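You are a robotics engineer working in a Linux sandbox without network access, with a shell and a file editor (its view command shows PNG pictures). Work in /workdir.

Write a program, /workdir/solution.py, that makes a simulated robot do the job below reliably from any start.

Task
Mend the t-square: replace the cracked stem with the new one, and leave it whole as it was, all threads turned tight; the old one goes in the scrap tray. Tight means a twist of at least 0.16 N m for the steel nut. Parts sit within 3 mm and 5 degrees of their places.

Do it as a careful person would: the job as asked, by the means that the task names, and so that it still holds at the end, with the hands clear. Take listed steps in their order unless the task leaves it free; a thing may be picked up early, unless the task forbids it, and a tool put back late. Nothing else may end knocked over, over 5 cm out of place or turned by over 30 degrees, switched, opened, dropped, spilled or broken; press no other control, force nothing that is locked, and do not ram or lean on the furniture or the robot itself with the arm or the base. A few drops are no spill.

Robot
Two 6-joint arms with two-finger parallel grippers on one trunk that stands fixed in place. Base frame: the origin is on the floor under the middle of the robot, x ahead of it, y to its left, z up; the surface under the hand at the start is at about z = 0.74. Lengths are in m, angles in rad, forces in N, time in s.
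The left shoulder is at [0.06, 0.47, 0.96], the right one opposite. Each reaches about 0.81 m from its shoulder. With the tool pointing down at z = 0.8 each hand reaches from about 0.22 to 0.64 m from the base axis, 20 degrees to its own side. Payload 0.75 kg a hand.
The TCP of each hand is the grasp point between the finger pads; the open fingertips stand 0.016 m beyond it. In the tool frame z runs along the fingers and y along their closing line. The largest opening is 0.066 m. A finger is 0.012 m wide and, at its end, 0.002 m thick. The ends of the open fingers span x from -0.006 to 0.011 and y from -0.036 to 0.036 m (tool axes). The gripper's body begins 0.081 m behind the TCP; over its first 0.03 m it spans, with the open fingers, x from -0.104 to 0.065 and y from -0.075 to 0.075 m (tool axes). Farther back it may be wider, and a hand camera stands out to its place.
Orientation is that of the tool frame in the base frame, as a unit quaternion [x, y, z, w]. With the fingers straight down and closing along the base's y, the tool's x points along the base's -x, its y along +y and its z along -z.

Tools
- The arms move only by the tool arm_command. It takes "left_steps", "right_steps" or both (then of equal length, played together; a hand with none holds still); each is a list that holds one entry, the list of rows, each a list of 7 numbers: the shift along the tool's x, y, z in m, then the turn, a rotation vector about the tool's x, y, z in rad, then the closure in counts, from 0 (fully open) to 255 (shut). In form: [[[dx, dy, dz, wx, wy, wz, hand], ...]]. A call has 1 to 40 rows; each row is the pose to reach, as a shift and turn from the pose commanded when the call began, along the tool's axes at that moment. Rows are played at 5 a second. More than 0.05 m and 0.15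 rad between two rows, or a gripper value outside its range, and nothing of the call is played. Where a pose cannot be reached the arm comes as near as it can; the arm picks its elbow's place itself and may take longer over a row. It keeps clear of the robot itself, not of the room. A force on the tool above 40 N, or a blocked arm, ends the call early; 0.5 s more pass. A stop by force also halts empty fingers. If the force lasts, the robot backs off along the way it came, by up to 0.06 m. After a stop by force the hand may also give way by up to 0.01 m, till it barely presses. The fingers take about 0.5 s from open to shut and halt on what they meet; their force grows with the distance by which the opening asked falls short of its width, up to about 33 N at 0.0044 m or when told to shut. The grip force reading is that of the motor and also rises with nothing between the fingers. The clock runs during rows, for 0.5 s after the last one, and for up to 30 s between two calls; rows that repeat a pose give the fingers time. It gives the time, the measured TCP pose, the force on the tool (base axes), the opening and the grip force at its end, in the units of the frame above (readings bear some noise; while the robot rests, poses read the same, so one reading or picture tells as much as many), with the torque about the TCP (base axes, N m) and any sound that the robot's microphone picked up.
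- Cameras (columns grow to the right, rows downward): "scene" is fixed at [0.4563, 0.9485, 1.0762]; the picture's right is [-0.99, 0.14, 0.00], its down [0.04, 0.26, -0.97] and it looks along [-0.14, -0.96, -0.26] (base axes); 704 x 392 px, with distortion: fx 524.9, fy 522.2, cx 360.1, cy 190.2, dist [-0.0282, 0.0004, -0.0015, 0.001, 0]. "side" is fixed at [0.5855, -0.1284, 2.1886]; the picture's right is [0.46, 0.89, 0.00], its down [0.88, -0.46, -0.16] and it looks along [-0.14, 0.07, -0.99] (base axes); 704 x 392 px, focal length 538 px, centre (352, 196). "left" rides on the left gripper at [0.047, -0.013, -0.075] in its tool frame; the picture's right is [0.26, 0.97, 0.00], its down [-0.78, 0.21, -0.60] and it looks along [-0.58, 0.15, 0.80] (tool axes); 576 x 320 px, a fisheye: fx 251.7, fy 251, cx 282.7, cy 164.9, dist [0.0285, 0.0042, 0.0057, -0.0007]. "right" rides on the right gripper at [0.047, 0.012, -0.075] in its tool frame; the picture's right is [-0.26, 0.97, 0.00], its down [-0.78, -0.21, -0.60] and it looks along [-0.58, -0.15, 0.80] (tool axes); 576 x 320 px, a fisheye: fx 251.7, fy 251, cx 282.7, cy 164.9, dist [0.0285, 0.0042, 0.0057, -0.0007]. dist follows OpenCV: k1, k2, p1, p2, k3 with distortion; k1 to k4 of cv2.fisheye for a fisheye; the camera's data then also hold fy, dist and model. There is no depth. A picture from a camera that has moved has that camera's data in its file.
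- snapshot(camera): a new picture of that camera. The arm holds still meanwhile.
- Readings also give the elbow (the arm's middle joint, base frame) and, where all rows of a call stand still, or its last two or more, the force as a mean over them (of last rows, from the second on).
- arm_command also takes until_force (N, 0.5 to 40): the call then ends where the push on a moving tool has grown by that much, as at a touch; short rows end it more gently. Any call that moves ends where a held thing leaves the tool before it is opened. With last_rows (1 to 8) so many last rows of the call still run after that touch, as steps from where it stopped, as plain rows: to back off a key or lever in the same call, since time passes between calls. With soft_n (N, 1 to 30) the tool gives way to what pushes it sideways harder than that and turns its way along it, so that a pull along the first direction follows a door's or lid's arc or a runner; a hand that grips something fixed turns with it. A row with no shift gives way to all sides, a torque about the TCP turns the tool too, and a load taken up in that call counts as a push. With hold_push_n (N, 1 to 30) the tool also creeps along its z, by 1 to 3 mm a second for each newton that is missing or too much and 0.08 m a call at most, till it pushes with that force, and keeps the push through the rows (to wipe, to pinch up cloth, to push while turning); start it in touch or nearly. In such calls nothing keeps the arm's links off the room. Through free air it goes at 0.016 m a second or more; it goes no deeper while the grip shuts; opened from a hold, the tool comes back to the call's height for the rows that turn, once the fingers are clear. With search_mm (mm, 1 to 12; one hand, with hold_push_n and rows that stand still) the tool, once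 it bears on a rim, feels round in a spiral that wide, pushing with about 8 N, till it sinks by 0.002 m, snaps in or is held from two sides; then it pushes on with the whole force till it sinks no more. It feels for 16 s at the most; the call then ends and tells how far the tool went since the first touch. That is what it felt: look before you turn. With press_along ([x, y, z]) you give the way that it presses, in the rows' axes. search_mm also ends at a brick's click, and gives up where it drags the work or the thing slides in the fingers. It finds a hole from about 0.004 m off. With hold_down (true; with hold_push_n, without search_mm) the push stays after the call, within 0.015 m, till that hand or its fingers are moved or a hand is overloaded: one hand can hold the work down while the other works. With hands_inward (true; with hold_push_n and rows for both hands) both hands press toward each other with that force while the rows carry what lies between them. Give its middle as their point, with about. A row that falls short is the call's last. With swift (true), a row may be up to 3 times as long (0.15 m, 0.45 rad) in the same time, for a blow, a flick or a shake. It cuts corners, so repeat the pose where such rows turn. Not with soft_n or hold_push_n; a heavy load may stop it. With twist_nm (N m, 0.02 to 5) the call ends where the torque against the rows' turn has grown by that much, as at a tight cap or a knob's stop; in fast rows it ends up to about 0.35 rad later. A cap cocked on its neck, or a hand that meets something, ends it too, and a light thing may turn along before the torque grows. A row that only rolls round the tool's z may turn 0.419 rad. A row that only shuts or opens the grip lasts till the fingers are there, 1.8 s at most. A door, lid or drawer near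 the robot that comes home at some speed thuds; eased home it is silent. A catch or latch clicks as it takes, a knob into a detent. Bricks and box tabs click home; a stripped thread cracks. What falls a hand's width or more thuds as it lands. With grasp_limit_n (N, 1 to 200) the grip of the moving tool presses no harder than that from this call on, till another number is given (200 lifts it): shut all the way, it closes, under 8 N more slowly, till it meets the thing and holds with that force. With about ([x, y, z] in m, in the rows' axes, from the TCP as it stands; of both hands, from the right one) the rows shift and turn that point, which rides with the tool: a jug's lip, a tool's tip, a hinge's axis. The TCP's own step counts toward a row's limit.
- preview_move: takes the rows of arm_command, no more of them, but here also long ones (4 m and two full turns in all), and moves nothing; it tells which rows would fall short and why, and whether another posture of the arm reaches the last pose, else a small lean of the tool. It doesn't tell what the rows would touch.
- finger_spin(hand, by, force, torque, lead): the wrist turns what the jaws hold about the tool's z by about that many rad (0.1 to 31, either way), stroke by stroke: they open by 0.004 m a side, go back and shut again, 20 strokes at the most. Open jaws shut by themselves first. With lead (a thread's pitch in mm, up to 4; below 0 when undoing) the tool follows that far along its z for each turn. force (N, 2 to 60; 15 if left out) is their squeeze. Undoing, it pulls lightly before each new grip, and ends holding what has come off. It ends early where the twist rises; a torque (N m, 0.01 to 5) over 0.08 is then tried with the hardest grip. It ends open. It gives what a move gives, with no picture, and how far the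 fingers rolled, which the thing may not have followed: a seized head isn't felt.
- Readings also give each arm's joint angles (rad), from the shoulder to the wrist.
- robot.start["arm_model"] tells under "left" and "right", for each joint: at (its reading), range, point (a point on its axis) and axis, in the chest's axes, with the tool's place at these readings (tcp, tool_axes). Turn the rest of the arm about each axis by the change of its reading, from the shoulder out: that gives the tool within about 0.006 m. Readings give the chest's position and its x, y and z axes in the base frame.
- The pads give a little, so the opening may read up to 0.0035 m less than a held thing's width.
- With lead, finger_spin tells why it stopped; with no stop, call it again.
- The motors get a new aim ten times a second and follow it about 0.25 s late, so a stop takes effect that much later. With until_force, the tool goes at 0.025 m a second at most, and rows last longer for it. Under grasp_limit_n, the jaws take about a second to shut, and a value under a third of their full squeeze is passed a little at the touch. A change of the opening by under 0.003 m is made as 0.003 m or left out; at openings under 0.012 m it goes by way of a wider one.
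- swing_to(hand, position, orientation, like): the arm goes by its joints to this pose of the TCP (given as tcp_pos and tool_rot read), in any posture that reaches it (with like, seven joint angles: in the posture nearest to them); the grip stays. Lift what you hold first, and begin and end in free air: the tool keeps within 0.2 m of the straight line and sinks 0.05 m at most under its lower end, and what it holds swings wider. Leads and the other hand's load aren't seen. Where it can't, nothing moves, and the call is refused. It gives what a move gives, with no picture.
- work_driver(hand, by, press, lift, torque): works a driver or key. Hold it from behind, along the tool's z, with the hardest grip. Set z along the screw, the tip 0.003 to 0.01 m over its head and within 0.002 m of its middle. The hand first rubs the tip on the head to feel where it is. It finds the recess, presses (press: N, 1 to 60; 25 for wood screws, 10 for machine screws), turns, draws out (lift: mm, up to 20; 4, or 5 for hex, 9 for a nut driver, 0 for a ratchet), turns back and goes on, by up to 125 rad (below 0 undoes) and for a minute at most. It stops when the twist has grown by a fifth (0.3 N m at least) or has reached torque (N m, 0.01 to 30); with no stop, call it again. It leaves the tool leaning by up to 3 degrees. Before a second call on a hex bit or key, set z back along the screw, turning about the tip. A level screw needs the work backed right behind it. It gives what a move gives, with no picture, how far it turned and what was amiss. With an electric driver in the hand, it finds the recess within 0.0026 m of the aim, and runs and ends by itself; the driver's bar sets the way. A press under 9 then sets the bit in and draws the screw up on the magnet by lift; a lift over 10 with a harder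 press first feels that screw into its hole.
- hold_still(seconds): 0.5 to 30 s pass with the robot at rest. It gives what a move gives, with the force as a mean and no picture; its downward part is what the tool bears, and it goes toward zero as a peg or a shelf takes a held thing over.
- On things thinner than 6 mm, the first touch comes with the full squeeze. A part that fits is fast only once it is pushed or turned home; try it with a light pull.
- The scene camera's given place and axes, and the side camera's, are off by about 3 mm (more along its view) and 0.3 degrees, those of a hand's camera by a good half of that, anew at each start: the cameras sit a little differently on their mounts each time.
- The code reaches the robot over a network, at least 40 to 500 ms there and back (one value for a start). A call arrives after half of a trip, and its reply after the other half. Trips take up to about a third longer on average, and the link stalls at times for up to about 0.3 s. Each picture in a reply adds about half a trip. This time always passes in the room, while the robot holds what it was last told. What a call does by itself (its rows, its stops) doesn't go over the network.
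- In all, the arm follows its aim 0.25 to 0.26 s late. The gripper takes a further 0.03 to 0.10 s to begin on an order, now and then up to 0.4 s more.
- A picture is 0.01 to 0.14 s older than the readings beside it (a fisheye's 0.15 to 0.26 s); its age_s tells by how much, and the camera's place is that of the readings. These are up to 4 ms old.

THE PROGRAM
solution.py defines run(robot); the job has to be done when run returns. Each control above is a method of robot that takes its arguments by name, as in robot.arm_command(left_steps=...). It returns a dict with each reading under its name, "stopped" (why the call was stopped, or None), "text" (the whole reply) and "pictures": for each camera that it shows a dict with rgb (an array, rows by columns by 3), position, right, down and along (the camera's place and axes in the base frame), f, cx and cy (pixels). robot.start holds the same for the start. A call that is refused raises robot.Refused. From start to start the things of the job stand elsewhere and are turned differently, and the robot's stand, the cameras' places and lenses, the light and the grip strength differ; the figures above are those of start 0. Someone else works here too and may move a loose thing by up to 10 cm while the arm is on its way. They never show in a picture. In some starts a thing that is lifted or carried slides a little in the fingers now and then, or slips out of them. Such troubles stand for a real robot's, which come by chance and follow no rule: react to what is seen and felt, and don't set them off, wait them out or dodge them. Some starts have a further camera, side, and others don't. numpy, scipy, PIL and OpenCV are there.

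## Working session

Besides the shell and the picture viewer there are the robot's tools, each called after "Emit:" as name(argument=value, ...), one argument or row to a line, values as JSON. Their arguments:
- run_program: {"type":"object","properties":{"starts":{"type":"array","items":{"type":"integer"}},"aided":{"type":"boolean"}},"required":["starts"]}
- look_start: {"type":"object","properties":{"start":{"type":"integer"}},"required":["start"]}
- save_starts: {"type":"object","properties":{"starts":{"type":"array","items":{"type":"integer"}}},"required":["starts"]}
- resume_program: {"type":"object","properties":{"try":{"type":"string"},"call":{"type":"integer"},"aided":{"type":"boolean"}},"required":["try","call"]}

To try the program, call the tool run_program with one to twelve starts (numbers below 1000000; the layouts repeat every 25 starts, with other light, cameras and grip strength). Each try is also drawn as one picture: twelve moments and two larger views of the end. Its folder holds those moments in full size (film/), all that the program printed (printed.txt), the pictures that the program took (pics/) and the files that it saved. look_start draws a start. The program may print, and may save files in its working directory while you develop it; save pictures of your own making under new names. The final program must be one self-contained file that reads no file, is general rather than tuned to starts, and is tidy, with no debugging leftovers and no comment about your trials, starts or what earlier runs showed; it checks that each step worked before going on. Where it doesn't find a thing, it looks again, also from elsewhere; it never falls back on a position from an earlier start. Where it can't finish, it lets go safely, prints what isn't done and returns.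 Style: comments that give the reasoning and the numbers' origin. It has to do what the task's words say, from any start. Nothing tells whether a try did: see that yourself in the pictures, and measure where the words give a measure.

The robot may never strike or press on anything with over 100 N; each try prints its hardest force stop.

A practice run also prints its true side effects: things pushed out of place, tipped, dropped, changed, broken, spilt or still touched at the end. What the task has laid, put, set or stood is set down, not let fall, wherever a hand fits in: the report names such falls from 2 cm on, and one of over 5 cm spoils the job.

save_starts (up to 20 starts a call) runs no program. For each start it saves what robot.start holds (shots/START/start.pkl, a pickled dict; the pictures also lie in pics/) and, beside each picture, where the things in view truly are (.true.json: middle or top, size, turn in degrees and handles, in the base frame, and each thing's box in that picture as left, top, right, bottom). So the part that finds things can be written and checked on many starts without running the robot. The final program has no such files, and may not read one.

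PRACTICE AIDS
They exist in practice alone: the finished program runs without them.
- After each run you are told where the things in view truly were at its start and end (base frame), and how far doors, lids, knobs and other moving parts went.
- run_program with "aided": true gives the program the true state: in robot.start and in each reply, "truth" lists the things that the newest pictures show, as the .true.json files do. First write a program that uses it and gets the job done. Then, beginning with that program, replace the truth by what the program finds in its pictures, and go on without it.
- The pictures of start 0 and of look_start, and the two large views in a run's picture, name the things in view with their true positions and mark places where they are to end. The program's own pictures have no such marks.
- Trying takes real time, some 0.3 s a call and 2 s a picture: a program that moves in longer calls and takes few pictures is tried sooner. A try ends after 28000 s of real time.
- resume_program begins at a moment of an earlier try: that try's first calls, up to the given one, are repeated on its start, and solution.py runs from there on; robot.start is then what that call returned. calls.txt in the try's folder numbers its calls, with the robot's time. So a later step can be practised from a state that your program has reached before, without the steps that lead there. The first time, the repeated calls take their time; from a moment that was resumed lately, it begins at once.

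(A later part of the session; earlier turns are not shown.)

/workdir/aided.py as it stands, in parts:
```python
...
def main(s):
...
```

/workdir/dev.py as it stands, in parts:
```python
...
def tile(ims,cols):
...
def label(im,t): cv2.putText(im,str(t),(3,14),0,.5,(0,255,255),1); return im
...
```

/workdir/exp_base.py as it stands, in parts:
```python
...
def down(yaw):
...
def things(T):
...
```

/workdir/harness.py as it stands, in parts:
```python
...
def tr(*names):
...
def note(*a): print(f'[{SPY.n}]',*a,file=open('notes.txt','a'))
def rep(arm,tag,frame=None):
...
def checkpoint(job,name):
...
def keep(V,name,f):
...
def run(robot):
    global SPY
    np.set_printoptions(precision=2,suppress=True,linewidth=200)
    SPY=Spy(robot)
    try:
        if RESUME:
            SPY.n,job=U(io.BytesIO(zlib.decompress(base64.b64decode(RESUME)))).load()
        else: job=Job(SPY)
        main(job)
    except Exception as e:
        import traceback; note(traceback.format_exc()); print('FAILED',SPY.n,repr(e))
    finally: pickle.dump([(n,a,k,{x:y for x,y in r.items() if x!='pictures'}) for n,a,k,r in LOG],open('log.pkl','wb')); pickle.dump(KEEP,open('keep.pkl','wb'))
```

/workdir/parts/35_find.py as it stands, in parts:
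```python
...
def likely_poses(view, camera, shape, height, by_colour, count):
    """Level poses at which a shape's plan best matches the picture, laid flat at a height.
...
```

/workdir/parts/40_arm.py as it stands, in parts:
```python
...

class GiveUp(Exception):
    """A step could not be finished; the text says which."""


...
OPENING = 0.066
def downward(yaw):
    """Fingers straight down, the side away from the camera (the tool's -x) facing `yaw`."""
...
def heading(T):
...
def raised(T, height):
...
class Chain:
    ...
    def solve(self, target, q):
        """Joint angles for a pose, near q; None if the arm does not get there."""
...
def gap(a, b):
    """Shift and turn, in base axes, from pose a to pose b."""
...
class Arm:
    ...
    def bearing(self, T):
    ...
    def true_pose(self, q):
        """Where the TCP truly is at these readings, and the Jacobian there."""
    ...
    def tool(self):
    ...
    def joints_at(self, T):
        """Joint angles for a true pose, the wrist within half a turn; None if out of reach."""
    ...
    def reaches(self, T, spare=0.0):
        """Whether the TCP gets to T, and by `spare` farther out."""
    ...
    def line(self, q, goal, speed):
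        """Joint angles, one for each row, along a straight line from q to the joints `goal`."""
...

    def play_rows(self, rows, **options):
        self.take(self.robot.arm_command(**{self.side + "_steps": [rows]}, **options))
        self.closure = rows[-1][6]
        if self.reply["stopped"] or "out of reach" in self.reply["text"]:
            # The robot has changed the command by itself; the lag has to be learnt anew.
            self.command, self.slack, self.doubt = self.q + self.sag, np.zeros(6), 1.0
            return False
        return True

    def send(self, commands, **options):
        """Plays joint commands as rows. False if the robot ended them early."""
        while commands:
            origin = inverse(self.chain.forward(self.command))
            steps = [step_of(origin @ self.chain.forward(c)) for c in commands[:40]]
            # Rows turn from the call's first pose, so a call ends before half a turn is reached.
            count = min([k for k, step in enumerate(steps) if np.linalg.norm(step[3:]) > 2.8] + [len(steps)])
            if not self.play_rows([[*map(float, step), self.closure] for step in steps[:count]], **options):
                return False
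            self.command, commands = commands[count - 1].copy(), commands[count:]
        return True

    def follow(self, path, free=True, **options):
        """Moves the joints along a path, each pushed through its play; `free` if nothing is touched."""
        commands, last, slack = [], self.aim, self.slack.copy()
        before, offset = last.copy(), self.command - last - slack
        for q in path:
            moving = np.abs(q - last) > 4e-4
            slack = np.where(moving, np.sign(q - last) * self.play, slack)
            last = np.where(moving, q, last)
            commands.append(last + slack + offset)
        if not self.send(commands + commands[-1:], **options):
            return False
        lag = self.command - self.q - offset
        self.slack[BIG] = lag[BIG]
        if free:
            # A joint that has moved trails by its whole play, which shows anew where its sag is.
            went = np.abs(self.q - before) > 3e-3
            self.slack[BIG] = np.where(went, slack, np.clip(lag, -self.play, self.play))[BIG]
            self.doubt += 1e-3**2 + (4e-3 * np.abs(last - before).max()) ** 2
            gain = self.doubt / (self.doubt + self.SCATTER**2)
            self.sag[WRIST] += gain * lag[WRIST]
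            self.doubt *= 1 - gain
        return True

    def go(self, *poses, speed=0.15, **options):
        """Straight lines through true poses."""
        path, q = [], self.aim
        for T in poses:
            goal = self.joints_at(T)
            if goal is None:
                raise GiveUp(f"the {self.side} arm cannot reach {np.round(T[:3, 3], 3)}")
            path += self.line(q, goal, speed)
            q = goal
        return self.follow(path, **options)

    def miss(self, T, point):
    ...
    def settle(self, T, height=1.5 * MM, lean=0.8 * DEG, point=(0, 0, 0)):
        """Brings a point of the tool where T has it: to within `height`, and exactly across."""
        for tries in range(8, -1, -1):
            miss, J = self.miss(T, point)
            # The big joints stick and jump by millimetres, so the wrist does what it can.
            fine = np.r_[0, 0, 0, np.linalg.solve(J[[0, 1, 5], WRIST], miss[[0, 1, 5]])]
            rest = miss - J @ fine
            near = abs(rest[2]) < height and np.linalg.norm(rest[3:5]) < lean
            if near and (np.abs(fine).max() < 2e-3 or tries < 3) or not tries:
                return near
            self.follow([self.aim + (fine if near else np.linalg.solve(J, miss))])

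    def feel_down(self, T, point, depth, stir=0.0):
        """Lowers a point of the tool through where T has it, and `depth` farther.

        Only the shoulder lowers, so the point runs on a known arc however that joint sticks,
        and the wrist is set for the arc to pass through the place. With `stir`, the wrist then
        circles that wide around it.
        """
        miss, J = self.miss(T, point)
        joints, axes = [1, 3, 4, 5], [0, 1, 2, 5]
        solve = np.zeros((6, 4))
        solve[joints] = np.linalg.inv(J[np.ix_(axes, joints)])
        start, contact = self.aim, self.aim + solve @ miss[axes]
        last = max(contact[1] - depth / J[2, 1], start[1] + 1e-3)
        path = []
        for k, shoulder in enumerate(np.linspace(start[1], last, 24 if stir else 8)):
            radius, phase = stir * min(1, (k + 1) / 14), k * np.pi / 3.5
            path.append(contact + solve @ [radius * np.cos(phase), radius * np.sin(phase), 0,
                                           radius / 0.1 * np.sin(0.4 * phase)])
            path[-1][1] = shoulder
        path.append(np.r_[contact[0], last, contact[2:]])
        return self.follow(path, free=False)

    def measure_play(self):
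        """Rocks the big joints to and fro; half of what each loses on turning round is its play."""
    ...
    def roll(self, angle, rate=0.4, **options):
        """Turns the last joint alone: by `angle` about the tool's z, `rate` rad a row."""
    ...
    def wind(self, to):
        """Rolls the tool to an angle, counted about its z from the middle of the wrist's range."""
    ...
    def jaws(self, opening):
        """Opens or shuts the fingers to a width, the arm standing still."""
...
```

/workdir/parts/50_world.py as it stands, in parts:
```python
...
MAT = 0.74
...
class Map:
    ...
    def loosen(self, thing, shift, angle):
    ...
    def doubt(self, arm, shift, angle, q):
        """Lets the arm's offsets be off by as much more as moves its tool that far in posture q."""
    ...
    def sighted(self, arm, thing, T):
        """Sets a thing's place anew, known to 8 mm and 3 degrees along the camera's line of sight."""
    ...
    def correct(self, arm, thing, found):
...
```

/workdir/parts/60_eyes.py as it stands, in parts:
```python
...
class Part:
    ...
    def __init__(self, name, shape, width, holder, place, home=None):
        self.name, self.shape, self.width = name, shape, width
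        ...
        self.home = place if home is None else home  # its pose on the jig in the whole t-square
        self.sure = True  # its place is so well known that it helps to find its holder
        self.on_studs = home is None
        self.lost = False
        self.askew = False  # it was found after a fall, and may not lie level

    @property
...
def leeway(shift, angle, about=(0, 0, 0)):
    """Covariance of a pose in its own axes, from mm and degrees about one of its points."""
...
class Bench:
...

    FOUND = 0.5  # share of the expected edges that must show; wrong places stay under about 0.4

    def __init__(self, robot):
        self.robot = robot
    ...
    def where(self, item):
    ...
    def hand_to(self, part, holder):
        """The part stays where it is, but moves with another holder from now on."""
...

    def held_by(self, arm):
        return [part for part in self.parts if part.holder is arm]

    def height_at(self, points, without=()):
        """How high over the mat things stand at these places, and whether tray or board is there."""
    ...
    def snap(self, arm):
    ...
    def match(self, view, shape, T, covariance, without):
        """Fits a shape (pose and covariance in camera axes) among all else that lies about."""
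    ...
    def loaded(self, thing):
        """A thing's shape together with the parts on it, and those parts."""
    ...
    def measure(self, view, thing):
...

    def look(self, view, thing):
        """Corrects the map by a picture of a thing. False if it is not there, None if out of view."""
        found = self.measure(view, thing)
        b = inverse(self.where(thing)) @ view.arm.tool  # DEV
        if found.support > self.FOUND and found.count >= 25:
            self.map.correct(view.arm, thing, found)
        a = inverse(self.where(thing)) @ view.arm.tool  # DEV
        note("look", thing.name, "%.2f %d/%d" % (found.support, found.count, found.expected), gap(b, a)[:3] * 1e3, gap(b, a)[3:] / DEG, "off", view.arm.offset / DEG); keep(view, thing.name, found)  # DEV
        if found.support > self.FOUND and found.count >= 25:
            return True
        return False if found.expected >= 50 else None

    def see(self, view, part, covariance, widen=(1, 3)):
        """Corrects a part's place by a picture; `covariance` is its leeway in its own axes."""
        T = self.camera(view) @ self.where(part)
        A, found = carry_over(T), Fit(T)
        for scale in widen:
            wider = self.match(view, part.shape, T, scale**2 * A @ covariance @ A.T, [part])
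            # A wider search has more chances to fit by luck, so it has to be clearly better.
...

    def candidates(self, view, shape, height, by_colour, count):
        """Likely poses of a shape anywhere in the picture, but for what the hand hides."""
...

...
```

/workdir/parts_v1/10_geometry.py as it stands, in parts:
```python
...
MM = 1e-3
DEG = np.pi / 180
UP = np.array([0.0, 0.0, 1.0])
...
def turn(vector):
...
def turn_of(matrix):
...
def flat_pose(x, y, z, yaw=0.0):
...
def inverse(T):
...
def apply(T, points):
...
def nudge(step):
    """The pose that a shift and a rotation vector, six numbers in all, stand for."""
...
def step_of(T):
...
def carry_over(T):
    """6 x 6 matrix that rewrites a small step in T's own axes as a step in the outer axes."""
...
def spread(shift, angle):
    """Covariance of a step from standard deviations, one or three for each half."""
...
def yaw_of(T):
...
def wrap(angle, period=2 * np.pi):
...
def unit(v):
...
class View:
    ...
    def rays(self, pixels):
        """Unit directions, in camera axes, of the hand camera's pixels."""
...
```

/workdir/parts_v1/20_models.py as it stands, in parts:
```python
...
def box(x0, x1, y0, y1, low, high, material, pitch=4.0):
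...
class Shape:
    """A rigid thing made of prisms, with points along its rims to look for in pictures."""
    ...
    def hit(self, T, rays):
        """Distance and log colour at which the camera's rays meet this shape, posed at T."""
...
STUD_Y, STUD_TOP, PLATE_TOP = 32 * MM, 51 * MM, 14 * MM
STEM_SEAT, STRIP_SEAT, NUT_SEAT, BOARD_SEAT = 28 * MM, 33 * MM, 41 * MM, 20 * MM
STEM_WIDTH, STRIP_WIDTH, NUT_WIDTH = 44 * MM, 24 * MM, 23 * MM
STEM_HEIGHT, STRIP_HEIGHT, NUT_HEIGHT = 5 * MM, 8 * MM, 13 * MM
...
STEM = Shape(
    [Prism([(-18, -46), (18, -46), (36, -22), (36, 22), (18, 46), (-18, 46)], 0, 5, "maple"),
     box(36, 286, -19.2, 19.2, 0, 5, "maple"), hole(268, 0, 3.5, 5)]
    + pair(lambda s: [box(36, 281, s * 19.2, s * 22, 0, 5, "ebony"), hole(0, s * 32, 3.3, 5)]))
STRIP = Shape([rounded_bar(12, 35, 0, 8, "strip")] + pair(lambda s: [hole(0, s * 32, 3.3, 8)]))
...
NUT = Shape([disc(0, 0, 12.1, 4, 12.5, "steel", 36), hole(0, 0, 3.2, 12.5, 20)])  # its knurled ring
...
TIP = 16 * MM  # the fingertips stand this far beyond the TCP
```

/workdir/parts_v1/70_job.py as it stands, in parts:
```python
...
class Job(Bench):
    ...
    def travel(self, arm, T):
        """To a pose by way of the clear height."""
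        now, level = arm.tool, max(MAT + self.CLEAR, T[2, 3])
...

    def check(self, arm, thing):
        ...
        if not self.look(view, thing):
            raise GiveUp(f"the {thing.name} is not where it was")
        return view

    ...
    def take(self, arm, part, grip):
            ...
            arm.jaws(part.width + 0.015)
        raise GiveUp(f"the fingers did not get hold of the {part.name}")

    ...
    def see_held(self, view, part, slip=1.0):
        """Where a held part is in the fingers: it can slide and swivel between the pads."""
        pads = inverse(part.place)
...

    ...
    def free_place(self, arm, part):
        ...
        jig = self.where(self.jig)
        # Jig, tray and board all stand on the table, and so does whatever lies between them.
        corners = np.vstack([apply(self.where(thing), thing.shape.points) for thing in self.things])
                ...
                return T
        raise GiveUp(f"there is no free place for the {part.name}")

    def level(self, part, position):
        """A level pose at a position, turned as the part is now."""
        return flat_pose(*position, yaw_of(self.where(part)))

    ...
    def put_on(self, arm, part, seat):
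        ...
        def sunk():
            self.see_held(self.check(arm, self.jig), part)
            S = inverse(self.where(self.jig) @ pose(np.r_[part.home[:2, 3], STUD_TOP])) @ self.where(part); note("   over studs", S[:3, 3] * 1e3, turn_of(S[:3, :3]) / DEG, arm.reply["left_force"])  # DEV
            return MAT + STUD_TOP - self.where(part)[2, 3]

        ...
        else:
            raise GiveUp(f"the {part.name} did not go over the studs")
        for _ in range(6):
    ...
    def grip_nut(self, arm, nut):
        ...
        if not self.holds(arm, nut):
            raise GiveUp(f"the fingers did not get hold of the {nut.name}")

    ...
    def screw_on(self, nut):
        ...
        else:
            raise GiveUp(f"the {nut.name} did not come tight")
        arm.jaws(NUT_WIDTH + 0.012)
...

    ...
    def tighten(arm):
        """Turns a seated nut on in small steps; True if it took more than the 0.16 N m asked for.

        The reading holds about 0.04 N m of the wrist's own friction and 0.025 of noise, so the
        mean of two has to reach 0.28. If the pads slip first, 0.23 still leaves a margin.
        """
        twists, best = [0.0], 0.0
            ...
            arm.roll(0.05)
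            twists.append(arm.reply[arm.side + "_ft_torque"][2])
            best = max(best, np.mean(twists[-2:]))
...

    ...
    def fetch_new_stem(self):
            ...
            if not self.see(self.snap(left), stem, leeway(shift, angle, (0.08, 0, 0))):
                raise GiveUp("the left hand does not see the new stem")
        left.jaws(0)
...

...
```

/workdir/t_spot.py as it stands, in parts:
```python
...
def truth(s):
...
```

```bash
cd /workdir && python3 lay.py && cat runs/015_start2/notes.txt | cut -c1-200 | head -120
```

```text
[8] mount 0.7011494252873564 [ 49.28  13.12 -76.36]
[8] look spare stem board 0.80 347 [-1.73  2.58 -1.29] [ 1.87 -0.28  1.2 ] err [ 0.14 -1.73 -1.29] [-1.31  1.37  1.01]
[16] mount 0.9090909090909091 [ 47.36 -13.23 -77.29]
[16] look setting jig 0.90 625 [-1.63 -4.87  2.14] [-2.4  -1.87  1.57] err [-1.05 -3.31  2.14] [-2.34 -1.93  1.48]
[16] look scrap tray 0.40 17 [0. 0. 0.] [0. 0. 0.] err [-1.05 -3.31  2.14] [-2.34 -1.93  1.48]
[16] checkpoint survey
[20] look setting jig 0.89 248 [2.38 0.29 0.02] [-0.23  0.09  1.01] err [ 1.35 -3.15  2.16] [-2.55 -1.86  2.53]
[34] look setting jig 0.86 172 [-0.21 -0.25  0.26] [ 0.11  0.17 -0.08] err [ 1.27 -3.32  2.42] [-2.43 -1.69  2.51]
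[41] look setting jig 0.83 160 [-0.05 -0.18 -0.41] [0.06 0.07 0.08] err [ 1.24 -3.38  2.01] [-2.37 -1.62  2.51]
[50] look setting jig 0.83 165 [-0.32  0.05 -0.1 ] [-0.01 -0.11  0.03] err [ 1.1  -3.34  1.91] [-2.38 -1.73  2.51]
[59] look setting jig 0.82 159 [-0.39 -0.03  0.04] [ 0.03  0.04 -0.11] err [ 1.03 -3.37  1.95] [-2.35 -1.69  2.5 ]
[65] look setting jig 0.84 165 [0.77 0.1  0.09] [-0.03  0.07 -0.07] err [ 1.17 -3.35  2.04] [-2.38 -1.61  2.49]
[74] look setting jig 0.82 161 [-0.76  0.29  0.41] [0.02 0.04 0.08] err [ 1.03 -3.31  2.46] [-2.36 -1.58  2.5 ]
[80] look setting jig 0.74 121 [ 0.36 -0.08  0.3 ] [-0.05 -0.13  0.1 ] err [ 1.36 -3.39  2.76] [-2.41 -1.7   2.58]
[80] see first nut 0.83 32 [ 0.02  0.07 -0.36] [-0.29 -0.37 -0.  ]
[83] look setting jig 0.85 142 [-2.    0.42 -0.11] [0.09 0.06 0.79] err [-0.63 -3.01  2.64] [-2.31 -1.67  3.4 ]
[83] see first nut 0.85 33 [-0.12 -0.23  0.09] [0.1  0.35 0.  ]
[84] set down t=142.4 tcp [-0.3 -0.5 22.2] tilt [0.5 0.5] j6 0.01 w 0.0217 F [-3.3, 4.2, 3.3] Mz -0.04 g 30.5  
[87] look setting jig 0.84 193 [ 0.54 -0.32 -0.29] [-0.05 -0.16 -0.12] err [-0.09 -3.32  2.35] [-2.36 -1.82  3.26]
[87] see first nut 0.98 57 [-0.82  1.01 -0.01] [0. 0. 0.]
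[87] checkpoint nut0
[91] look setting jig 0.81 218 [ 0.34  1.47 -1.22] [-0.53 -0.14 -0.71] err [ 0.59 -1.96  1.13] [-2.92 -1.85  2.52]
[99] look setting jig 0.70 114 [ 0.52 -0.27  0.39] [ 0.16 -0.05 -0.21] err [ 0.88 -2.19  1.52] [-2.77 -1.92  2.44]
[108] look setting jig 0.77 137 [ 0.13 -0.08  0.19] [ 0.   -0.02  0.18] err [ 0.95 -2.24  1.71] [-2.77 -1.94  2.5 ]
[117] look setting jig 0.75 128 [-0.13 -0.32 -0.1 ] [0.11 0.05 0.11] err [ 0.94 -2.35  1.61] [-2.66 -1.91  2.5 ]
[128] look setting jig 0.74 132 [-0.03 -0.13  0.34] [ 0.01 -0.01 -0.07] err [ 0.91 -2.38  1.95] [-2.65 -1.91  2.49]
[138] look setting jig 0.70 125 [ 0.19  0.03 -0.03] [0.1  0.05 0.01] err [ 0.94 -2.39  1.91] [-2.54 -1.87  2.49]
[149] look setting jig 0.74 128 [-0.09 -0.13  0.29] [ 0.07  0.04 -0.04] err [ 0.93 -2.42  2.21] [-2.47 -1.85  2.48]
[155] look setting jig 0.79 159 [0.6  0.21 0.02] [ 0.04 -0.   -0.12] err [ 1.51 -2.31  2.22] [-2.43 -1.85  2.4 ]
[155] see second nut 0.75 30 [-0.72 -0.37 -0.12] [ 0.07 -0.05  0.02]
[158] look setting jig 0.77 70 [-1.83 -0.67  0.26] [0.71 0.36 0.98] err [-0.37 -2.55  2.48] [-1.65 -1.65  3.32]
[158] see second nut 0.85 34 [-0.33 -0.08 -0.32] [0.02 0.48 0.01]
[159] set down t=271.3 tcp [ 1.5  0.7 20. ] tilt [0.7 0.3] j6 -0.05 w 0.0215 F [-3.5, 2.7, 2.7] Mz 0.0 g 29.7  
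[162] look setting jig 0.84 109 [ 0.15 -0.05  0.62] [ 0.07 -0.03 -0.06] err [-0.2  -2.56  3.1 ] [-1.59 -1.69  3.24]
[162] see second nut 1.00 58 [-0.24 -0.06  0.  ] [-0. -0.  0.]
[162] checkpoint nut1
[165] look setting jig 0.77 218 [ 1.37 -0.91 -0.78] [-0.47 -0.04 -0.83] err [ 1.19 -3.45  2.32] [-2.07 -1.67  2.44]
[165] see clamp strip 0.89 84 [-0.38 -0.16  0.29] [ 0.05 -0.01 -0.1 ]
[170] at clamp strip t=288.1 tcp [ 0.2  0.3 17.7] tilt [0.2 0.1] j6 1.48 w 0.0386 F [-4.0, 3.7, 0.6] Mz -0.01 g 0.0  
[173] look setting jig 0.82 144 [-0.03  0.25  0.57] [ 0.08 -0.15  0.05] err [ 1.17 -3.21  2.89] [-2.01 -1.82  2.5 ]
[173] see clamp strip 0.94 80 [ 0.52 -1.37 -0.21] [ 1.05 -0.07 -0.27]
[175] look setting jig 0.73 59 [-2.88  0.8  -1.03] [-0.32 -0.    0.76] err [-1.54 -1.95  1.86] [-2.31 -1.79  3.3 ]
[175] see clamp strip 0.89 76 [0.09 0.02 0.34] [-0.54 -0.06 -0.05]
[176] set down t=301.7 tcp [-0.3  1.1 18.2] tilt [-0.  -0.7] j6 1.44 w 0.023 F [-3.4, 3.2, 4.8] Mz -0.02 g 30.1  
[179] look setting jig 0.50 35 [1.03 0.17 0.45] [-0.08 -0.26 -0.05] err [-0.42 -1.68  2.31] [-2.44 -2.03  3.22]
[179] see clamp strip 0.97 140 [0.84 0.77 0.03] [ 0.01 -0.    0.14]
[179] checkpoint strip
[182] look setting jig 0.86 112 [1.54 0.8  0.9 ] [-0.18  0.14 -0.82] err [ 1.16 -0.96  3.21] [-2.62 -1.85  2.36]
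[182] see cracked stem 0.94 282 [-0.53  0.28  0.24] [ 0.05 -0.05  0.06]
[189] at cracked stem t=321.6 tcp [51.4  0.  14.5] tilt [8.  0.1] j6 -0.09 w 0.0589 F [2.1, -0.8, -1.5] Mz -0.01 g 0.0  
[192] look setting jig 0.90 84 [-0.36 -0.19  0.34] [ 0.09  0.04 -0.06] err [ 0.8  -1.16  3.55] [-2.53 -1.82  2.32]
[192] see cracked stem 0.93 273 [-0.07  0.17  0.12] [ 0.09 -0.03 -0.26]
[194] look scrap tray 1.00 52 [-2.98  1.52 -1.04] [ 0.5  -0.28  0.84] err [-0.34 -0.61  2.51] [-1.98 -2.01  2.64]
[194] see cracked stem 0.85 249 [ 0.14 -0.06  0.25] [-0.16  0.07  0.03]
[196] look scrap tray 1.00 64 [-1.52 -0.06 -0.28] [ 0.1  -0.06 -0.07] err [-0.88 -0.73  2.23] [-1.88 -2.05  2.61]
[196] see cracked stem 0.83 243 [-0.    0.03  0.  ] [-0.05  0.   -0.01]
[197] in tray t=333.7 tcp [425.6 345.9 765.2] tilt [ 7.9 -0.9] j6 0.28 w 0.0429 F [-2.9, 0.4, 1.0] Mz 0.03 g 29.9  
[197] [('cracked s', [0.509, 0.338, 0.752], -6.0, 0)]
[200] look scrap tray 0.99 78 [-0.3  -0.8   0.28] [-0.19 -0.28 -0.19] err [-0.54 -1.56  2.51] [-2.02 -2.36  2.46]
[200] see cracked stem 0.85 255 [0.47 0.01 0.3 ] [ 0.01 -0.47  0.08]
[200] checkpoint scrap
[205] look spare stem board 0.55 50 [-2.33  0.84  2.64] [ 0.17  0.3  -0.09] err [ 1.1  -3.92  1.36] [-1.63  1.27  0.89]
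[205] see new stem 0.88 310 [-1.13 -0.2   0.18] [ 0.05 -0.18  0.01]
[208] at new stem t=351.9 tcp [253.2   0.4  11.8] tilt [-19.1   0.1] j6 1.51 w 0.0591 F [-0.4, -0.3, 2.4] Mz -0.06 g 0.1  
[211] see new stem 0.71 216 [-0.68  0.2   2.62] [-0.14  0.72  0.08]
[213] see new stem 0.66 198 [ 0.81  0.38 -2.79] [ 0.86 -0.66 -0.08]
[215] see new stem 0.84 250 [-1.89 -4.94 -0.87] [-0.94  0.5   0.08]
[217] see new stem 0.88 271 [-0.14 -0.74  0.32] [-0.06 -0.09 -0.1 ]
[219] see new stem 0.89 277 [-0.13  0.08  0.03] [-0.14 -0.1  -0.14]
[222] checkpoint fetch
[224] look setting jig 0.83 52 [0.19 0.51 0.78] [-0.55  0.52 -0.03] err [-0.32 -1.09  3.3 ] [-2.52 -1.79  2.45]
[224] see new stem 0.94 272 [ 0.06  0.33 -0.49] [-0.2  -0.05 -0.13]
[224]    over studs [ 0.14  0.02 10.36] [-1.01  0.56 -0.54] [-5.3, 4.9, 0.0]
[226] look setting jig 0.92 78 [ 0.16  0.   -0.18] [0.   0.06 0.02] err [-0.17 -1.09  3.12] [-2.51 -1.74  2.47]
[226] see new stem 0.93 272 [-0.04  0.03 -0.02] [ 0.25  0.02 -0.01]
[226]    over studs [-0.4  -0.72  3.37] [0.08 0.36 0.03] [5.4, -4.5, -1.7]
[228] look setting jig 0.91 84 [ 0.31 -0.32  0.01] [ 0.02 -0.03 -0.01] err [ 0.07 -1.47  3.12] [-2.5  -1.76  2.47]
[228] see new stem 0.93 270 [-0.05  0.01  0.35] [-0.03  0.39  0.  ]
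[228]    over studs [-0.96  0.19 -0.31] [0.52 0.93 0.11] [-0.7, 0.4, 1.9]
[230] look setting jig 0.85 88 [-0.06  0.06 -0.15] [ 0.06 -0.09  0.06] err [ 0.   -1.41  2.97] [-2.45 -1.86  2.52]
[230] see new stem 0.93 271 [-0.04  0.02 -0.12] [ 0.18  0.02 -0.01]
[230]    over studs [-1.39 -0.34 -4.85] [0.81 1.2  0.17] [0.8, -0.3, -0.1]
[231] lowering t=392.1 tcp [49.8  0.1 51.4] tilt [8.  0.3] j6 -0.09 w 0.0429 F [4.6, -5.6, -0.3] Mz 0.0 g 29.4  
[232] lowering t=393.5 tcp [49.9  0.2 44.6] tilt [8.  0.3] j6 -0.09 w 0.0429 F [-3.5, 5.0, 1.1] Mz 0.01 g 30.3  
[233] lowering t=395.0 tcp [50.   0.  42.8] tilt [8.  0.3] j6 -0.09 w 0.0429 F [-1.1, 0.5, 1.0] Mz -0.01 g 30.7  
[234] lowering t=396.2 tcp [50.   0.  42.6] tilt [8.  0.3] j6 -0.09 w 0.0429 F [-1.3, 0.99, 2.15] Mz 0.01 g 29.9  
[235] lowering t=397.5 tcp [50.   0.  42.4] tilt [8.  0.3] j6 -0.09 w 0.0429 F [-1.41, 0.91, 1.98] Mz 0.04 g 29.9  
[236] lowering t=398.7 tcp [49.7  0.3 42.3] tilt [7.9 0.3] j6 -0.09 w 0.0429 F [-1.17, 1.08, 1.71] Mz 0.01 g 30.4  
[237] look setting jig 0.83 102 [ 0.54 -0.06 -0.29] [0.   0.   0.08] err [ 0.54 -1.52  2.69] [-2.44 -1.86  2.61]
[237] see new stem 0.95 265 [-0.21  0.02 -0.26] [ 0.18 -0.17 -0.01]
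[237]    over studs [ -0.75   0.42 -21.75] [ 0.45  0.19 -0.07] [-1.2, 1.1, 0.4]
[240] look setting jig 0.87 120 [-0.51  0.31  0.68] [-0.04 -0.05 -0.12] err [ 0.05 -1.18  3.37] [-2.49 -1.91  2.49]
[240] see new stem 0.95 286 [-0.48  0.45  0.25] [0.37 0.02 0.06]
[240] checkpoint stem
[243] see clamp strip 0.92 130 [0.19 1.08 0.31] [ 0.06  0.01 -0.74]
[247] at clamp strip t=415.8 tcp [ 0.3  0.4 18.8] tilt [-0.   0.1] j6 1.46 w 0.039 F [-3.2, 1.8, 1.6] Mz 0.0 g 0.3  
[250] look setting jig 0.80 136 [-0.57 -2.12 -2.05] [ 0.6  -0.03 -0.09] err [-0.68 -3.24  1.32] [-1.9  -1.99  2.38]
[250] see clamp strip 0.94 79 [ 0.31 -0.56  0.92] [ 0.6   0.05 -0.27]
[250]    over studs [-1.36 -1.11  7.79] [ 1.29  0.31 -0.71] [-5.4, 4.4, -0.1]
[253] look setting jig 0.81 144 [0.1  0.15 0.12] [-0.02 -0.02  0.08] err [-0.52 -3.11  1.44] [-1.92 -2.01  2.45]
[253] see clamp strip 0.93 78 [0.07 0.01 0.23] [-0.38  0.01  0.  ]
[253]    over studs [0.23 0.08 4.85] [-0.15  0.09  0.26] [-4.8, 5.1, 0.2]
[255] look setting jig 0.83 145 [ 0.16 -0.01  0.22] [-0.04  0.03  0.08] err [-0.36 -3.13  1.66] [-1.96 -1.98  2.53]
[255] see clamp strip 0.94 80 [ 0.06 -0.1   0.34] [-0.34 -0.04  0.12]
[255]    over studs [ 1.02  0.04 -0.19] [-0.56  0.31  0.44] [-1.8, 2.3, 4.4]
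[257] look setting jig 0.80 128 [ 0.09 -0.15 -0.04] [ 0.    0.05 -0.05] err [-0.28 -3.29  1.62] [-1.95 -1.93  2.46]
[257] see clamp strip 0.89 75 [-0.19  0.73 -0.73] [ 0.6   0.19 -0.21]
[257]    over studs [-1.58  0.49 -5.76] [ 0.    1.4  -0.14] [-1.0, 0.2, 1.4]
[258] lowering t=435.0 tcp [ 0.3  0.4 55.3] tilt [-0.2 -0.4] j6 1.48 w 0.023 F [3.3, -4.3, -1.1] Mz 0.0 g 30.0  
[259] lowering t=436.4 tcp [ 0.2  0.7 50.9] tilt [-0.  -0.4] j6 1.48 w 0.023 F [-0.6, 0.2, 3.3] Mz 0.0 g 29.7  
[260] look setting jig 0.79 150 [-0.1   0.07  0.28] [-0.04  0.    0.09] err [-0.37 -3.22  1.9 ] [-1.99 -1.93  2.55]
[260] see clamp strip 0.90 57 [-0.02 -0.03  0.15] [-0.46  0.04 -0.01]
[260]    over studs [ -0.14   0.24 -17.63] [-0.55  0.12  0.35] [-0.6, 0.2, 3.3]
[263] look setting jig 0.80 199 [ 0.19 -0.33  0.23] [-0.   -0.01 -0.01] err [-0.21 -3.56  2.13] [-1.99 -1.94  2.54]
[263] see clamp strip 0.89 119 [ 0.2  -0.54  0.21] [0.42 0.02 0.75]
[263] checkpoint strip2
[266] see first nut 0.88 50 [-0.09 -0.54 -0.11] [-0.01  0.   -0.  ]
[268] at first nut t=448.2 tcp [-0.6 -0.5 20.5] tilt [0.3 0. ] j6 1.58 w 0.039 F [-2.5, 1.9, 1.5] Mz -0.02 g 0.1  
[271] look setting jig 0.82 254 [-0.32 -0.12 -1.07] [ 0.08 -0.06 -0.19] err [-0.53 -3.7   1.06] [-1.92 -2.    2.35]
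[271] see first nut 0.92 36 [-0.15  0.58  0.08] [-1.11  0.34  0.  ]
```

View /workdir/v/lay.png

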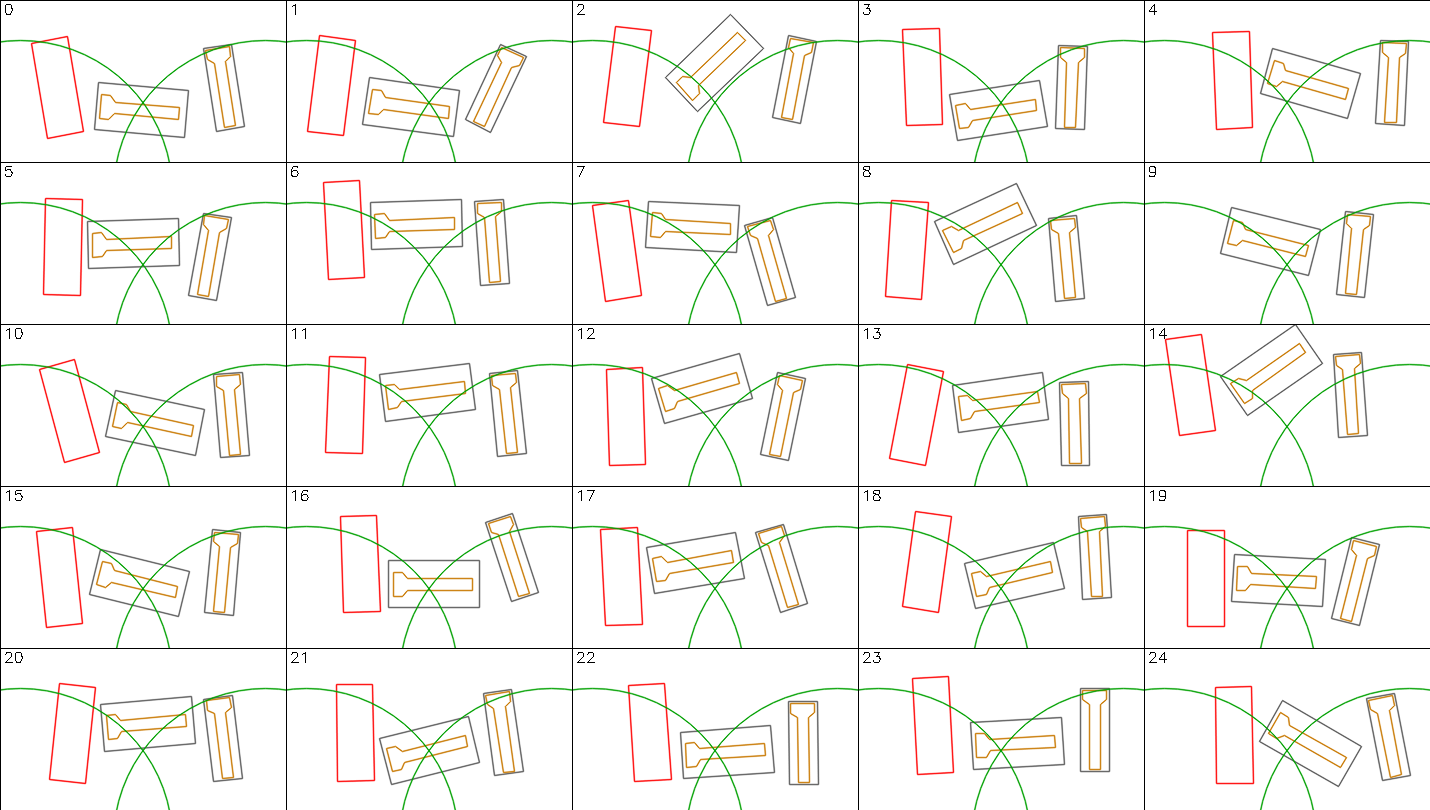

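```bash
cd /workdir && grep -h -B2 "tighten" runs/014*/notes.txt runs/015*/notes.txt | cut -c1-190 | grep -v "^--" | grep -v "steel nut" | head -30; grep -h TEXT runs/015*/notes.txt | cut -c1-200 | sed 's/^\[[0-9]*\]//' | sort | uniq -c | sort -rn | head; python3 - <<'E'
import pickle,numpy as np
np.set_printoptions(precision=2,suppress=True,linewidth=200)
for s in range(40):
    d=pickle.load(open(f'/workdir/shots/{s}/start.pkl','rb'))
    print(s,np.array(d['left_tcp_pos']),np.array(d['right_tcp_pos']),end=' | ' if s%2==0 else '\n')
E
```

```text
[351] stroke 6.00 t=528.5 tcp [ -0.3 -33.2  60.8] tilt [ 0.1 -0.3] j6 0.03 w 0.0214 F [1.1, -0.6, 0.4] Mz -0.12 g 32.9 stopped in row 15 (left hand): the torque grew by the amount asked; the
[456] stroke 6.18 t=681.1 tcp [ 0.7 31.3 58.4] tilt [ 0.1 -0. ] j6 -1.11 w 0.0216 F [-1.8, 0.9, 1.9] Mz -0.07 g 33.1 stopped in row 21 (left hand): the torque grew by the amount asked; the c
[478] stroke 6.18 t=702.9 tcp [ 0.3 31.8 59.2] tilt [0.  0.2] j6 2.85 w 0.0218 F [6.7, -4.3, 4.9] Mz -0.11 g 32.9 stopped in row 2 (left hand): the torque grew by the amount asked; the comma
[340] stroke 6.00 t=574.6 tcp [  0.1 -32.2  59.6] tilt [-0.4 -0.1] j6 -0.02 w 0.0215 F [-0.6, 1.4, -0.1] Mz -0.18 g 30.5 stopped in row 17 (left hand): the torque grew by the amount asked; t
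[418] stroke 6.02 t=709.8 tcp [ 0.4 32.5 60.6] tilt [ 0.  -0.4] j6 -0.14 w 0.0217 F [3.2, -1.6, 3.0] Mz -0.21 g 29.7 stopped in row 17 (left hand): the torque grew by the amount asked; the c
[391] stroke 6.02 t=672.6 tcp [  0.2 -32.   61.7] tilt [-0.2  0.4] j6 -0.12 w 0.0215 F [2.5, -0.5, 0.7] Mz -0.15 g 33.1 stopped in row 17 (left hand): the torque grew by the amount asked; th
      8  TEXT arm_command stops so far: 3, the hardest at 48 N
      8  TEXT arm_command stops so far: 2, the hardest at 40 N
      8  TEXT arm_command stops so far: 1, the hardest at 40 N
      6  TEXT arm_command stops so far: 6, the hardest at 48 N
      6  TEXT arm_command stops so far: 4, the hardest at 41 N
      4  TEXT arm_command stops so far: 4, the hardest at 50 N
      4  TEXT arm_command stops so far: 3, the hardest at 41 N
      3  TEXT arm_command stops so far: 5, the hardest at 48 N
      3  TEXT arm_command stops so far: 3, the hardest at 43 N
      3  TEXT arm_command stops so far: 2, the hardest at 48 N
0 [0.32 0.15 1.04] [ 0.34 -0.1   1.03] | 1 [0.44 0.32 1.01] [ 0.35 -0.06  0.98]
2 [0.37 0.2  1.05] [ 0.33 -0.14  1.05] | 3 [0.31 0.16 1.07] [ 0.33 -0.12  1.03]
4 [0.34 0.1  0.99] [ 0.4  -0.29  1.03] | 5 [0.37 0.2  0.98] [ 0.34 -0.09  1.02]
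6 [0.41 0.27 1.  ] [ 0.34 -0.11  1.  ] | 7 [0.36 0.21 1.06] [ 0.28 -0.05  1.05]
8 [0.36 0.21 1.03] [ 0.34 -0.1   0.98] | 9 [0.28 0.76 1.05] [ 0.33 -0.11  1.02]
10 [0.34 0.11 1.01] [ 0.32 -0.15  1.02] | 11 [0.36 0.21 1.06] [ 0.33 -0.13  1.01]
12 [0.36 0.25 1.05] [ 0.28 -0.07  0.95] | 13 [0.37 0.2  1.04] [ 0.27 -0.09  1.08]
14 [0.37 0.19 1.01] [ 0.33 -0.11  1.  ] | 15 [0.32 0.15 1.04] [ 0.34 -0.08  0.98]
16 [0.37 0.2  1.01] [ 0.27 -0.09  1.06] | 17 [0.45 0.37 1.04] [ 0.34 -0.1   1.03]
18 [0.27 0.11 1.07] [ 0.38 -0.17  0.99] | 19 [0.37 0.19 0.98] [ 0.34 -0.09  0.97]
20 [0.38 0.18 0.99] [ 0.33 -0.13  1.04] | 21 [0.32 0.14 1.  ] [ 0.32 -0.15  1.05]
22 [0.32 0.14 1.01] [ 0.36 -0.21  1.06] | 23 [0.27 0.1  1.07] [ 0.35 -0.23  1.05]
24 [0.35 0.06 1.02] [ 0.41 -0.23  0.98] | 25 [0.36 0.22 1.03] [ 0.27 -0.11  1.07]
26 [0.33 0.25 1.03] [ 0.34 -0.09  1.03] | 27 [0.38 0.18 0.99] [ 0.34 -0.11  1.03]
28 [0.32 0.14 1.02] [ 0.28 -0.07  1.06] | 29 [0.27 0.1  1.06] [ 0.37 -0.2   1.03]
30 [0.35 0.22 1.07] [ 0.33 -0.13  1.01] | 31 [0.44 0.31 0.98] [ 0.34 -0.09  1.01]
32 [0.26 0.77 0.97] [ 0.34 -0.08  0.98] | 33 [0.37 0.19 0.98] [ 0.28 -0.05  1.07]
34 [0.42 0.27 1.03] [ 0.28 -0.06  1.05] | 35 [0.26 0.12 1.07] [ 0.33 -0.12  0.99]
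36 [0.39 0.21 1.02] [ 0.34 -0.1   1.01] | 37 [0.35 0.23 1.03] [ 0.35 -0.06  1.01]
38 [0.31 0.17 1.08] [ 0.34 -0.08  0.98] | 39 [0.29 0.75 1.03] [ 0.33 -0.12  1.  ]grep: runs/014*/notes.txt: No such file or directory
```

```bash
cd /workdir && python3 - <<'E'
import re
p='parts/40_arm.py'; s=open(p).read()
s=s.replace('''class GiveUp(Exception):
    """A step could not be finished; the text says which."""
''','''class Setback(Exception):
    """A step did not go as it should; the text says how. It is looked at anew and tried again."""
''').replace('GiveUp','Setback')
s=s.replace('''    def play_rows(self, rows, **options):
        self.take(self.robot.arm_command(**{self.side + "_steps": [rows]}, **options))
        self.closure = rows[-1][6]
        if self.reply["stopped"] or "out of reach" in self.reply["text"]:
            # The robot has changed the command by itself; the lag has to be learnt anew.
            self.command, self.slack, self.doubt = self.q + self.sag, np.zeros(6), 1.0
            return False
        return True

    def send(self, commands, **options):
        """Plays joint commands as rows. False if the robot ended them early."""
''','''    def play_rows(self, rows, **options):
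        """False if a stop that was asked for ended the rows; any other stop is a setback."""
        self.take(self.robot.arm_command(**{self.side + "_steps": [rows]}, **options))
        self.closure, stopped = rows[-1][6], self.reply["stopped"]
        if not stopped and "out of reach" not in self.reply["text"]:
            return True
        # The robot has changed the command by itself; the lag has to be learnt anew.
        self.command, self.slack, self.doubt = self.q + self.sag, np.zeros(6), 1.0
        if not options:
            raise Setback(f"the {self.side} arm did not get there ({stopped or 'out of reach'})")
        return False

    def send(self, commands):
        """Plays joint commands as rows."""
''')
s=s.replace('''            if not self.play_rows([[*map(float, step), self.closure] for step in steps[:count]], **options):
                return False
            self.command, commands = commands[count - 1].copy(), commands[count:]
        return True

    def follow(self, path, free=True, **options):''','''            self.play_rows([[*map(float, step), self.closure] for step in steps[:count]])
            self.command, commands = commands[count - 1].copy(), commands[count:]

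    def follow(self, path, free=True):''')
s=s.replace('''        if not self.send(commands + commands[-1:], **options):
            return False
''','''        self.send(commands + commands[-1:])
''')
s=s.replace('''            self.doubt *= 1 - gain
        return True

    def go(self, *poses, speed=0.15, **options):''','''            self.doubt *= 1 - gain

    def go(self, *poses, speed=0.15, free=True):''')
s=s.replace("        return self.follow(path, **options)\n","        self.follow(path, free)\n")
s=s.replace("        return self.follow(path, free=False)\n","        self.follow(path, free=False)\n")
s=s.replace('''            if near and (np.abs(fine).max() < 2e-3 or tries < 3) or not tries:
                return near''','''            if near and (np.abs(fine).max() < 2e-3 or tries < 3) or not tries:
                return''')
open(p,'w').write(s)

p='parts/60_eyes.py'; s=open(p).read()
a=s.index('    def look(self, view, thing):'); b=s.index('    def see(self')
s=s[:a]+'''    def look(self, view, thing):
        """Corrects the map by a picture of a thing. False if it has gone; a poor view tells nothing."""
        found = near = self.measure(view, thing)
        if near.expected >= 50 and near.support <= self.FOUND:
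            covariance = self.map.covariance.copy()
            self.map.loosen(thing, 8 * MM, 2 * DEG)
            self.map.doubt(view.arm, 2 * MM, 1 * DEG, view.arm.q)
            found = self.measure(view, thing)
            if found.support <= self.SURE:
                found, self.map.covariance = near, covariance
        b = inverse(self.where(thing)) @ view.arm.tool  # DEV
        if found.support > self.FOUND and found.count >= 25:
            self.map.correct(view.arm, thing, found)
        a = inverse(self.where(thing)) @ view.arm.tool  # DEV
        note("look", thing.name, "%.2f %d/%d" % (found.support, found.count, found.expected), "WIDE" * (found is not near), gap(b, a)[:3] * 1e3, gap(b, a)[3:] / DEG, "off", view.arm.offset / DEG); keep(view, thing.name, found)  # DEV
        return found.expected < 50 or found.support > self.GONE

'''+s[b:]
a=s.index('    def candidates(self')
s=s[:a]+'''    def candidates(self, view, item):
        """Likely poses of a thing or part anywhere in the picture, but for what the hand hides."""
        pixels = np.stack(np.meshgrid(np.arange(view.width), np.arange(view.height)), -1).reshape(-1, 2)
        view.blocked = view.hidden.copy()
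        for part in self.held_by(view.arm):
            depth = part.shape.hit(view.arm.mount @ part.place, view.rays(pixels))[0]
            view.blocked += np.isfinite(depth).reshape(view.hidden.shape)
        shape = self.loaded(item)[0] if item in self.things else item.shape
        by_colour = shape not in (NUT, STRIP)
        # Whatever is sought has its top between 5 and 55 mm over the mat.
        return likely_poses(view, self.camera(view), shape, MAT + 0.02, by_colour, 4 if by_colour else 12)

    def spot_thing(self, view, thing, final):
        """Searches a whole picture for a thing and puts it on the map, for good if `final`."""
        best = (0, None, None)
        for T in self.candidates(view, thing):
            self.map.sighted(view.arm, thing, T)
            found = self.measure(view, thing)
            note("spot", thing.name, T[:2, 3], "%.0f" % (yaw_of(T) / DEG), "%.2f %d" % (found.support, found.count))  # DEV
            if found.support > (self.SURE if final else self.FOUND) and found.count >= 60:
                best = max(best, (found.count * found.support, found, T), key=lambda entry: entry[0])
        score, found, T = best
        if score:
            self.map.sighted(view.arm, thing, T)
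            if final:
                self.map.correct(view.arm, thing, found)
            keep(view, thing.name, found)  # DEV
        return score > 0

    def spot_part(self, view, part):
        """Searches a whole picture for a part that may lie anywhere, and not quite level."""
        best, camera, top = (0, None), self.camera(view), part.shape.points[:, 2].max()
        eye, middle = inverse(camera)[:3, 3], part.shape.points.mean(0)
        twins = [other for other in self.parts if other.shape is part.shape and other is not part and other.known]
        for T in self.candidates(view, part):
            # The picture gives its line of sight; the part lies where that first meets a support.
            sight = apply(T, middle * [1, 1, 0]) - eye
            for height in np.arange(0.05, -0.001, -0.002):
                place = eye + sight * (MAT + height + top - eye[2]) / sight[2]
                T = pose(place - UP * top, T[:3, :3]) @ pose(-middle * [1, 1, 0])
                if self.support(part, T) > height - MM:
                    break
            if any(np.linalg.norm(apply(self.where(twin), middle) - apply(T, middle)) < 0.015 for twin in twins):
                continue
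            A = carry_over(camera @ T)
            found = self.match(view, part.shape, camera @ T, A @ leeway((4, 4, 4), (4, 4, 3), middle) @ A.T, [part])
            T = inverse(camera) @ found.T
            note("spot", part.name, T[:3, 3], "%.0f" % (yaw_of(T) / DEG), "%.2f %d" % (found.support, found.count), height, self.support(part, T))  # DEV
            if found.support > self.SURE and found.count >= 25 and T[2, 3] > MAT + self.support(part, T) - 6 * MM:
                best = max(best, (found.count * found.support, T), key=lambda entry: entry[0])
                keep(view, part.name, found)  # DEV
        if best[0]:
            part.place = best[1]
        return best[0] > 0

    def support(self, part, T):
        """The height of what a part at T would lie on: the highest under a fifth of its rim."""
        return np.percentile(self.height_at(apply(T, part.shape.points[::3]), [part])[0], 80)
'''
s=s.replace('''    FOUND = 0.5  # share of the expected edges that must show; wrong places stay under about 0.4
''','''    # Shares of the expected edges that show. A third or so lines up with something by chance,
    # and the wider the search, the more; shade and glare hide up to half of them.
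    GONE, FOUND, SURE = 0.33, 0.5, 0.62
''')
s=s.replace('''        self.sure = True  # its place is so well known that it helps to find its holder
        self.on_studs = home is None
        self.lost = False
        self.askew = False  # it was found after a fall, and may not lie level
''','''        self.sure = True  # its place is so well known that it helps to find its holder
        self.on_studs = home is None
        self.lost = False
''')
s=s.replace('''    def held_by(self, arm):''','''    def lose(self, part):
        self.hand_to(part, None)
        part.lost = True
        return Setback(f"the {part.name} is not where it was")

    def held_by(self, arm):''')
open(p,'w').write(s)
E
cat > parts/70_hands.py <<'E'


# ---------------------------------------------------------------- finding, taking and setting down

def pinch(point, facing, lean, depth):
    """The tool with its pads at a point and its tips `depth` beyond, leaning back from `facing`."""
    axes = turn(UP * facing) @ turn((0, -lean, 0)) @ downward(0)
    return pose(point, axes) @ pose((-3 * MM, 0, depth - TIP))  # the tip's middle is 3 mm off the TCP


class Hands(Bench):
    """The moves that every step is made of."""

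    CLEAR = 0.09  # with the TCP this high over the mat, the fingertips pass over everything
    ROOM = 0.015  # the jaws open this much wider than a part
    SPARE = 0.008  # reach kept in hand for what a closer look may change

    def travel(self, arm, T):
        """To a pose by way of the clear height."""
        now, level = arm.tool, max(MAT + self.CLEAR, T[2, 3])
        if np.linalg.norm(now[:2, 3] - T[:2, 3]) < 0.008 and abs(wrap(heading(now) - heading(T))) < 0.2:
            return arm.go(T, speed=0.06)
        ways = [raised(now, min(level, MAT + self.CLEAR) - now[2, 3])] if now[2, 3] < MAT + self.CLEAR - 0.005 else []
        arm.go(*ways, raised(T, level - T[2, 3]), T)

    def check(self, arm, *things):
        """Takes a picture and makes sure by it that things are where they were."""
        view = self.snap(arm)
        for thing in things:
            if thing is self.tray:  # its thin walls look alike, so it is never taken as well known
                self.map.loosen(thing, 5 * MM, 1.5 * DEG)
            if not self.look(view, thing):
                thing.known = False
                raise Setback(f"the {thing.name} is not where it was")
        return view

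    # ---- searching

    def look_out(self, point, height):
        """Takes the nearer hand to where its camera sees a point of the mat; None if it cannot."""
        arm, other = (self.left, self.right) if point[1] > -0.1 else (self.right, self.left)
        out = unit(np.r_[point - arm.chain.shoulder[:2], 0])
        # A held stem would swing far, so with one the hand keeps its heading.
        carrying = any(part.shape is STEM for part in self.held_by(arm))
        R = arm.tool[:3, :3] if carrying else downward(np.arctan2(out[1], out[0]) / 2)
        # The camera is 75 mm over the TCP and 47 mm behind it. Below the fingers its view is
        # free, around 20 degrees ahead of straight down.
        behind = unit(R[:, 0] * [1, 1, 0]) * (np.tan(20 * DEG) * (height + 0.075) - 0.047)
        for back in np.arange(0, 0.2, 0.02):
            T = pose(np.r_[point, MAT + height] + behind - back * out, R)
            if T[0, 3] > 0.22 and arm.reaches(T, 0.015):
                if np.linalg.norm((T - other.tool)[:2, 3]) < 0.25 and not self.held_by(other):
                    self.stand_by(other)
                self.travel(arm, T)
                return self.snap(arm)
        return None

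    def stand_by(self, arm):
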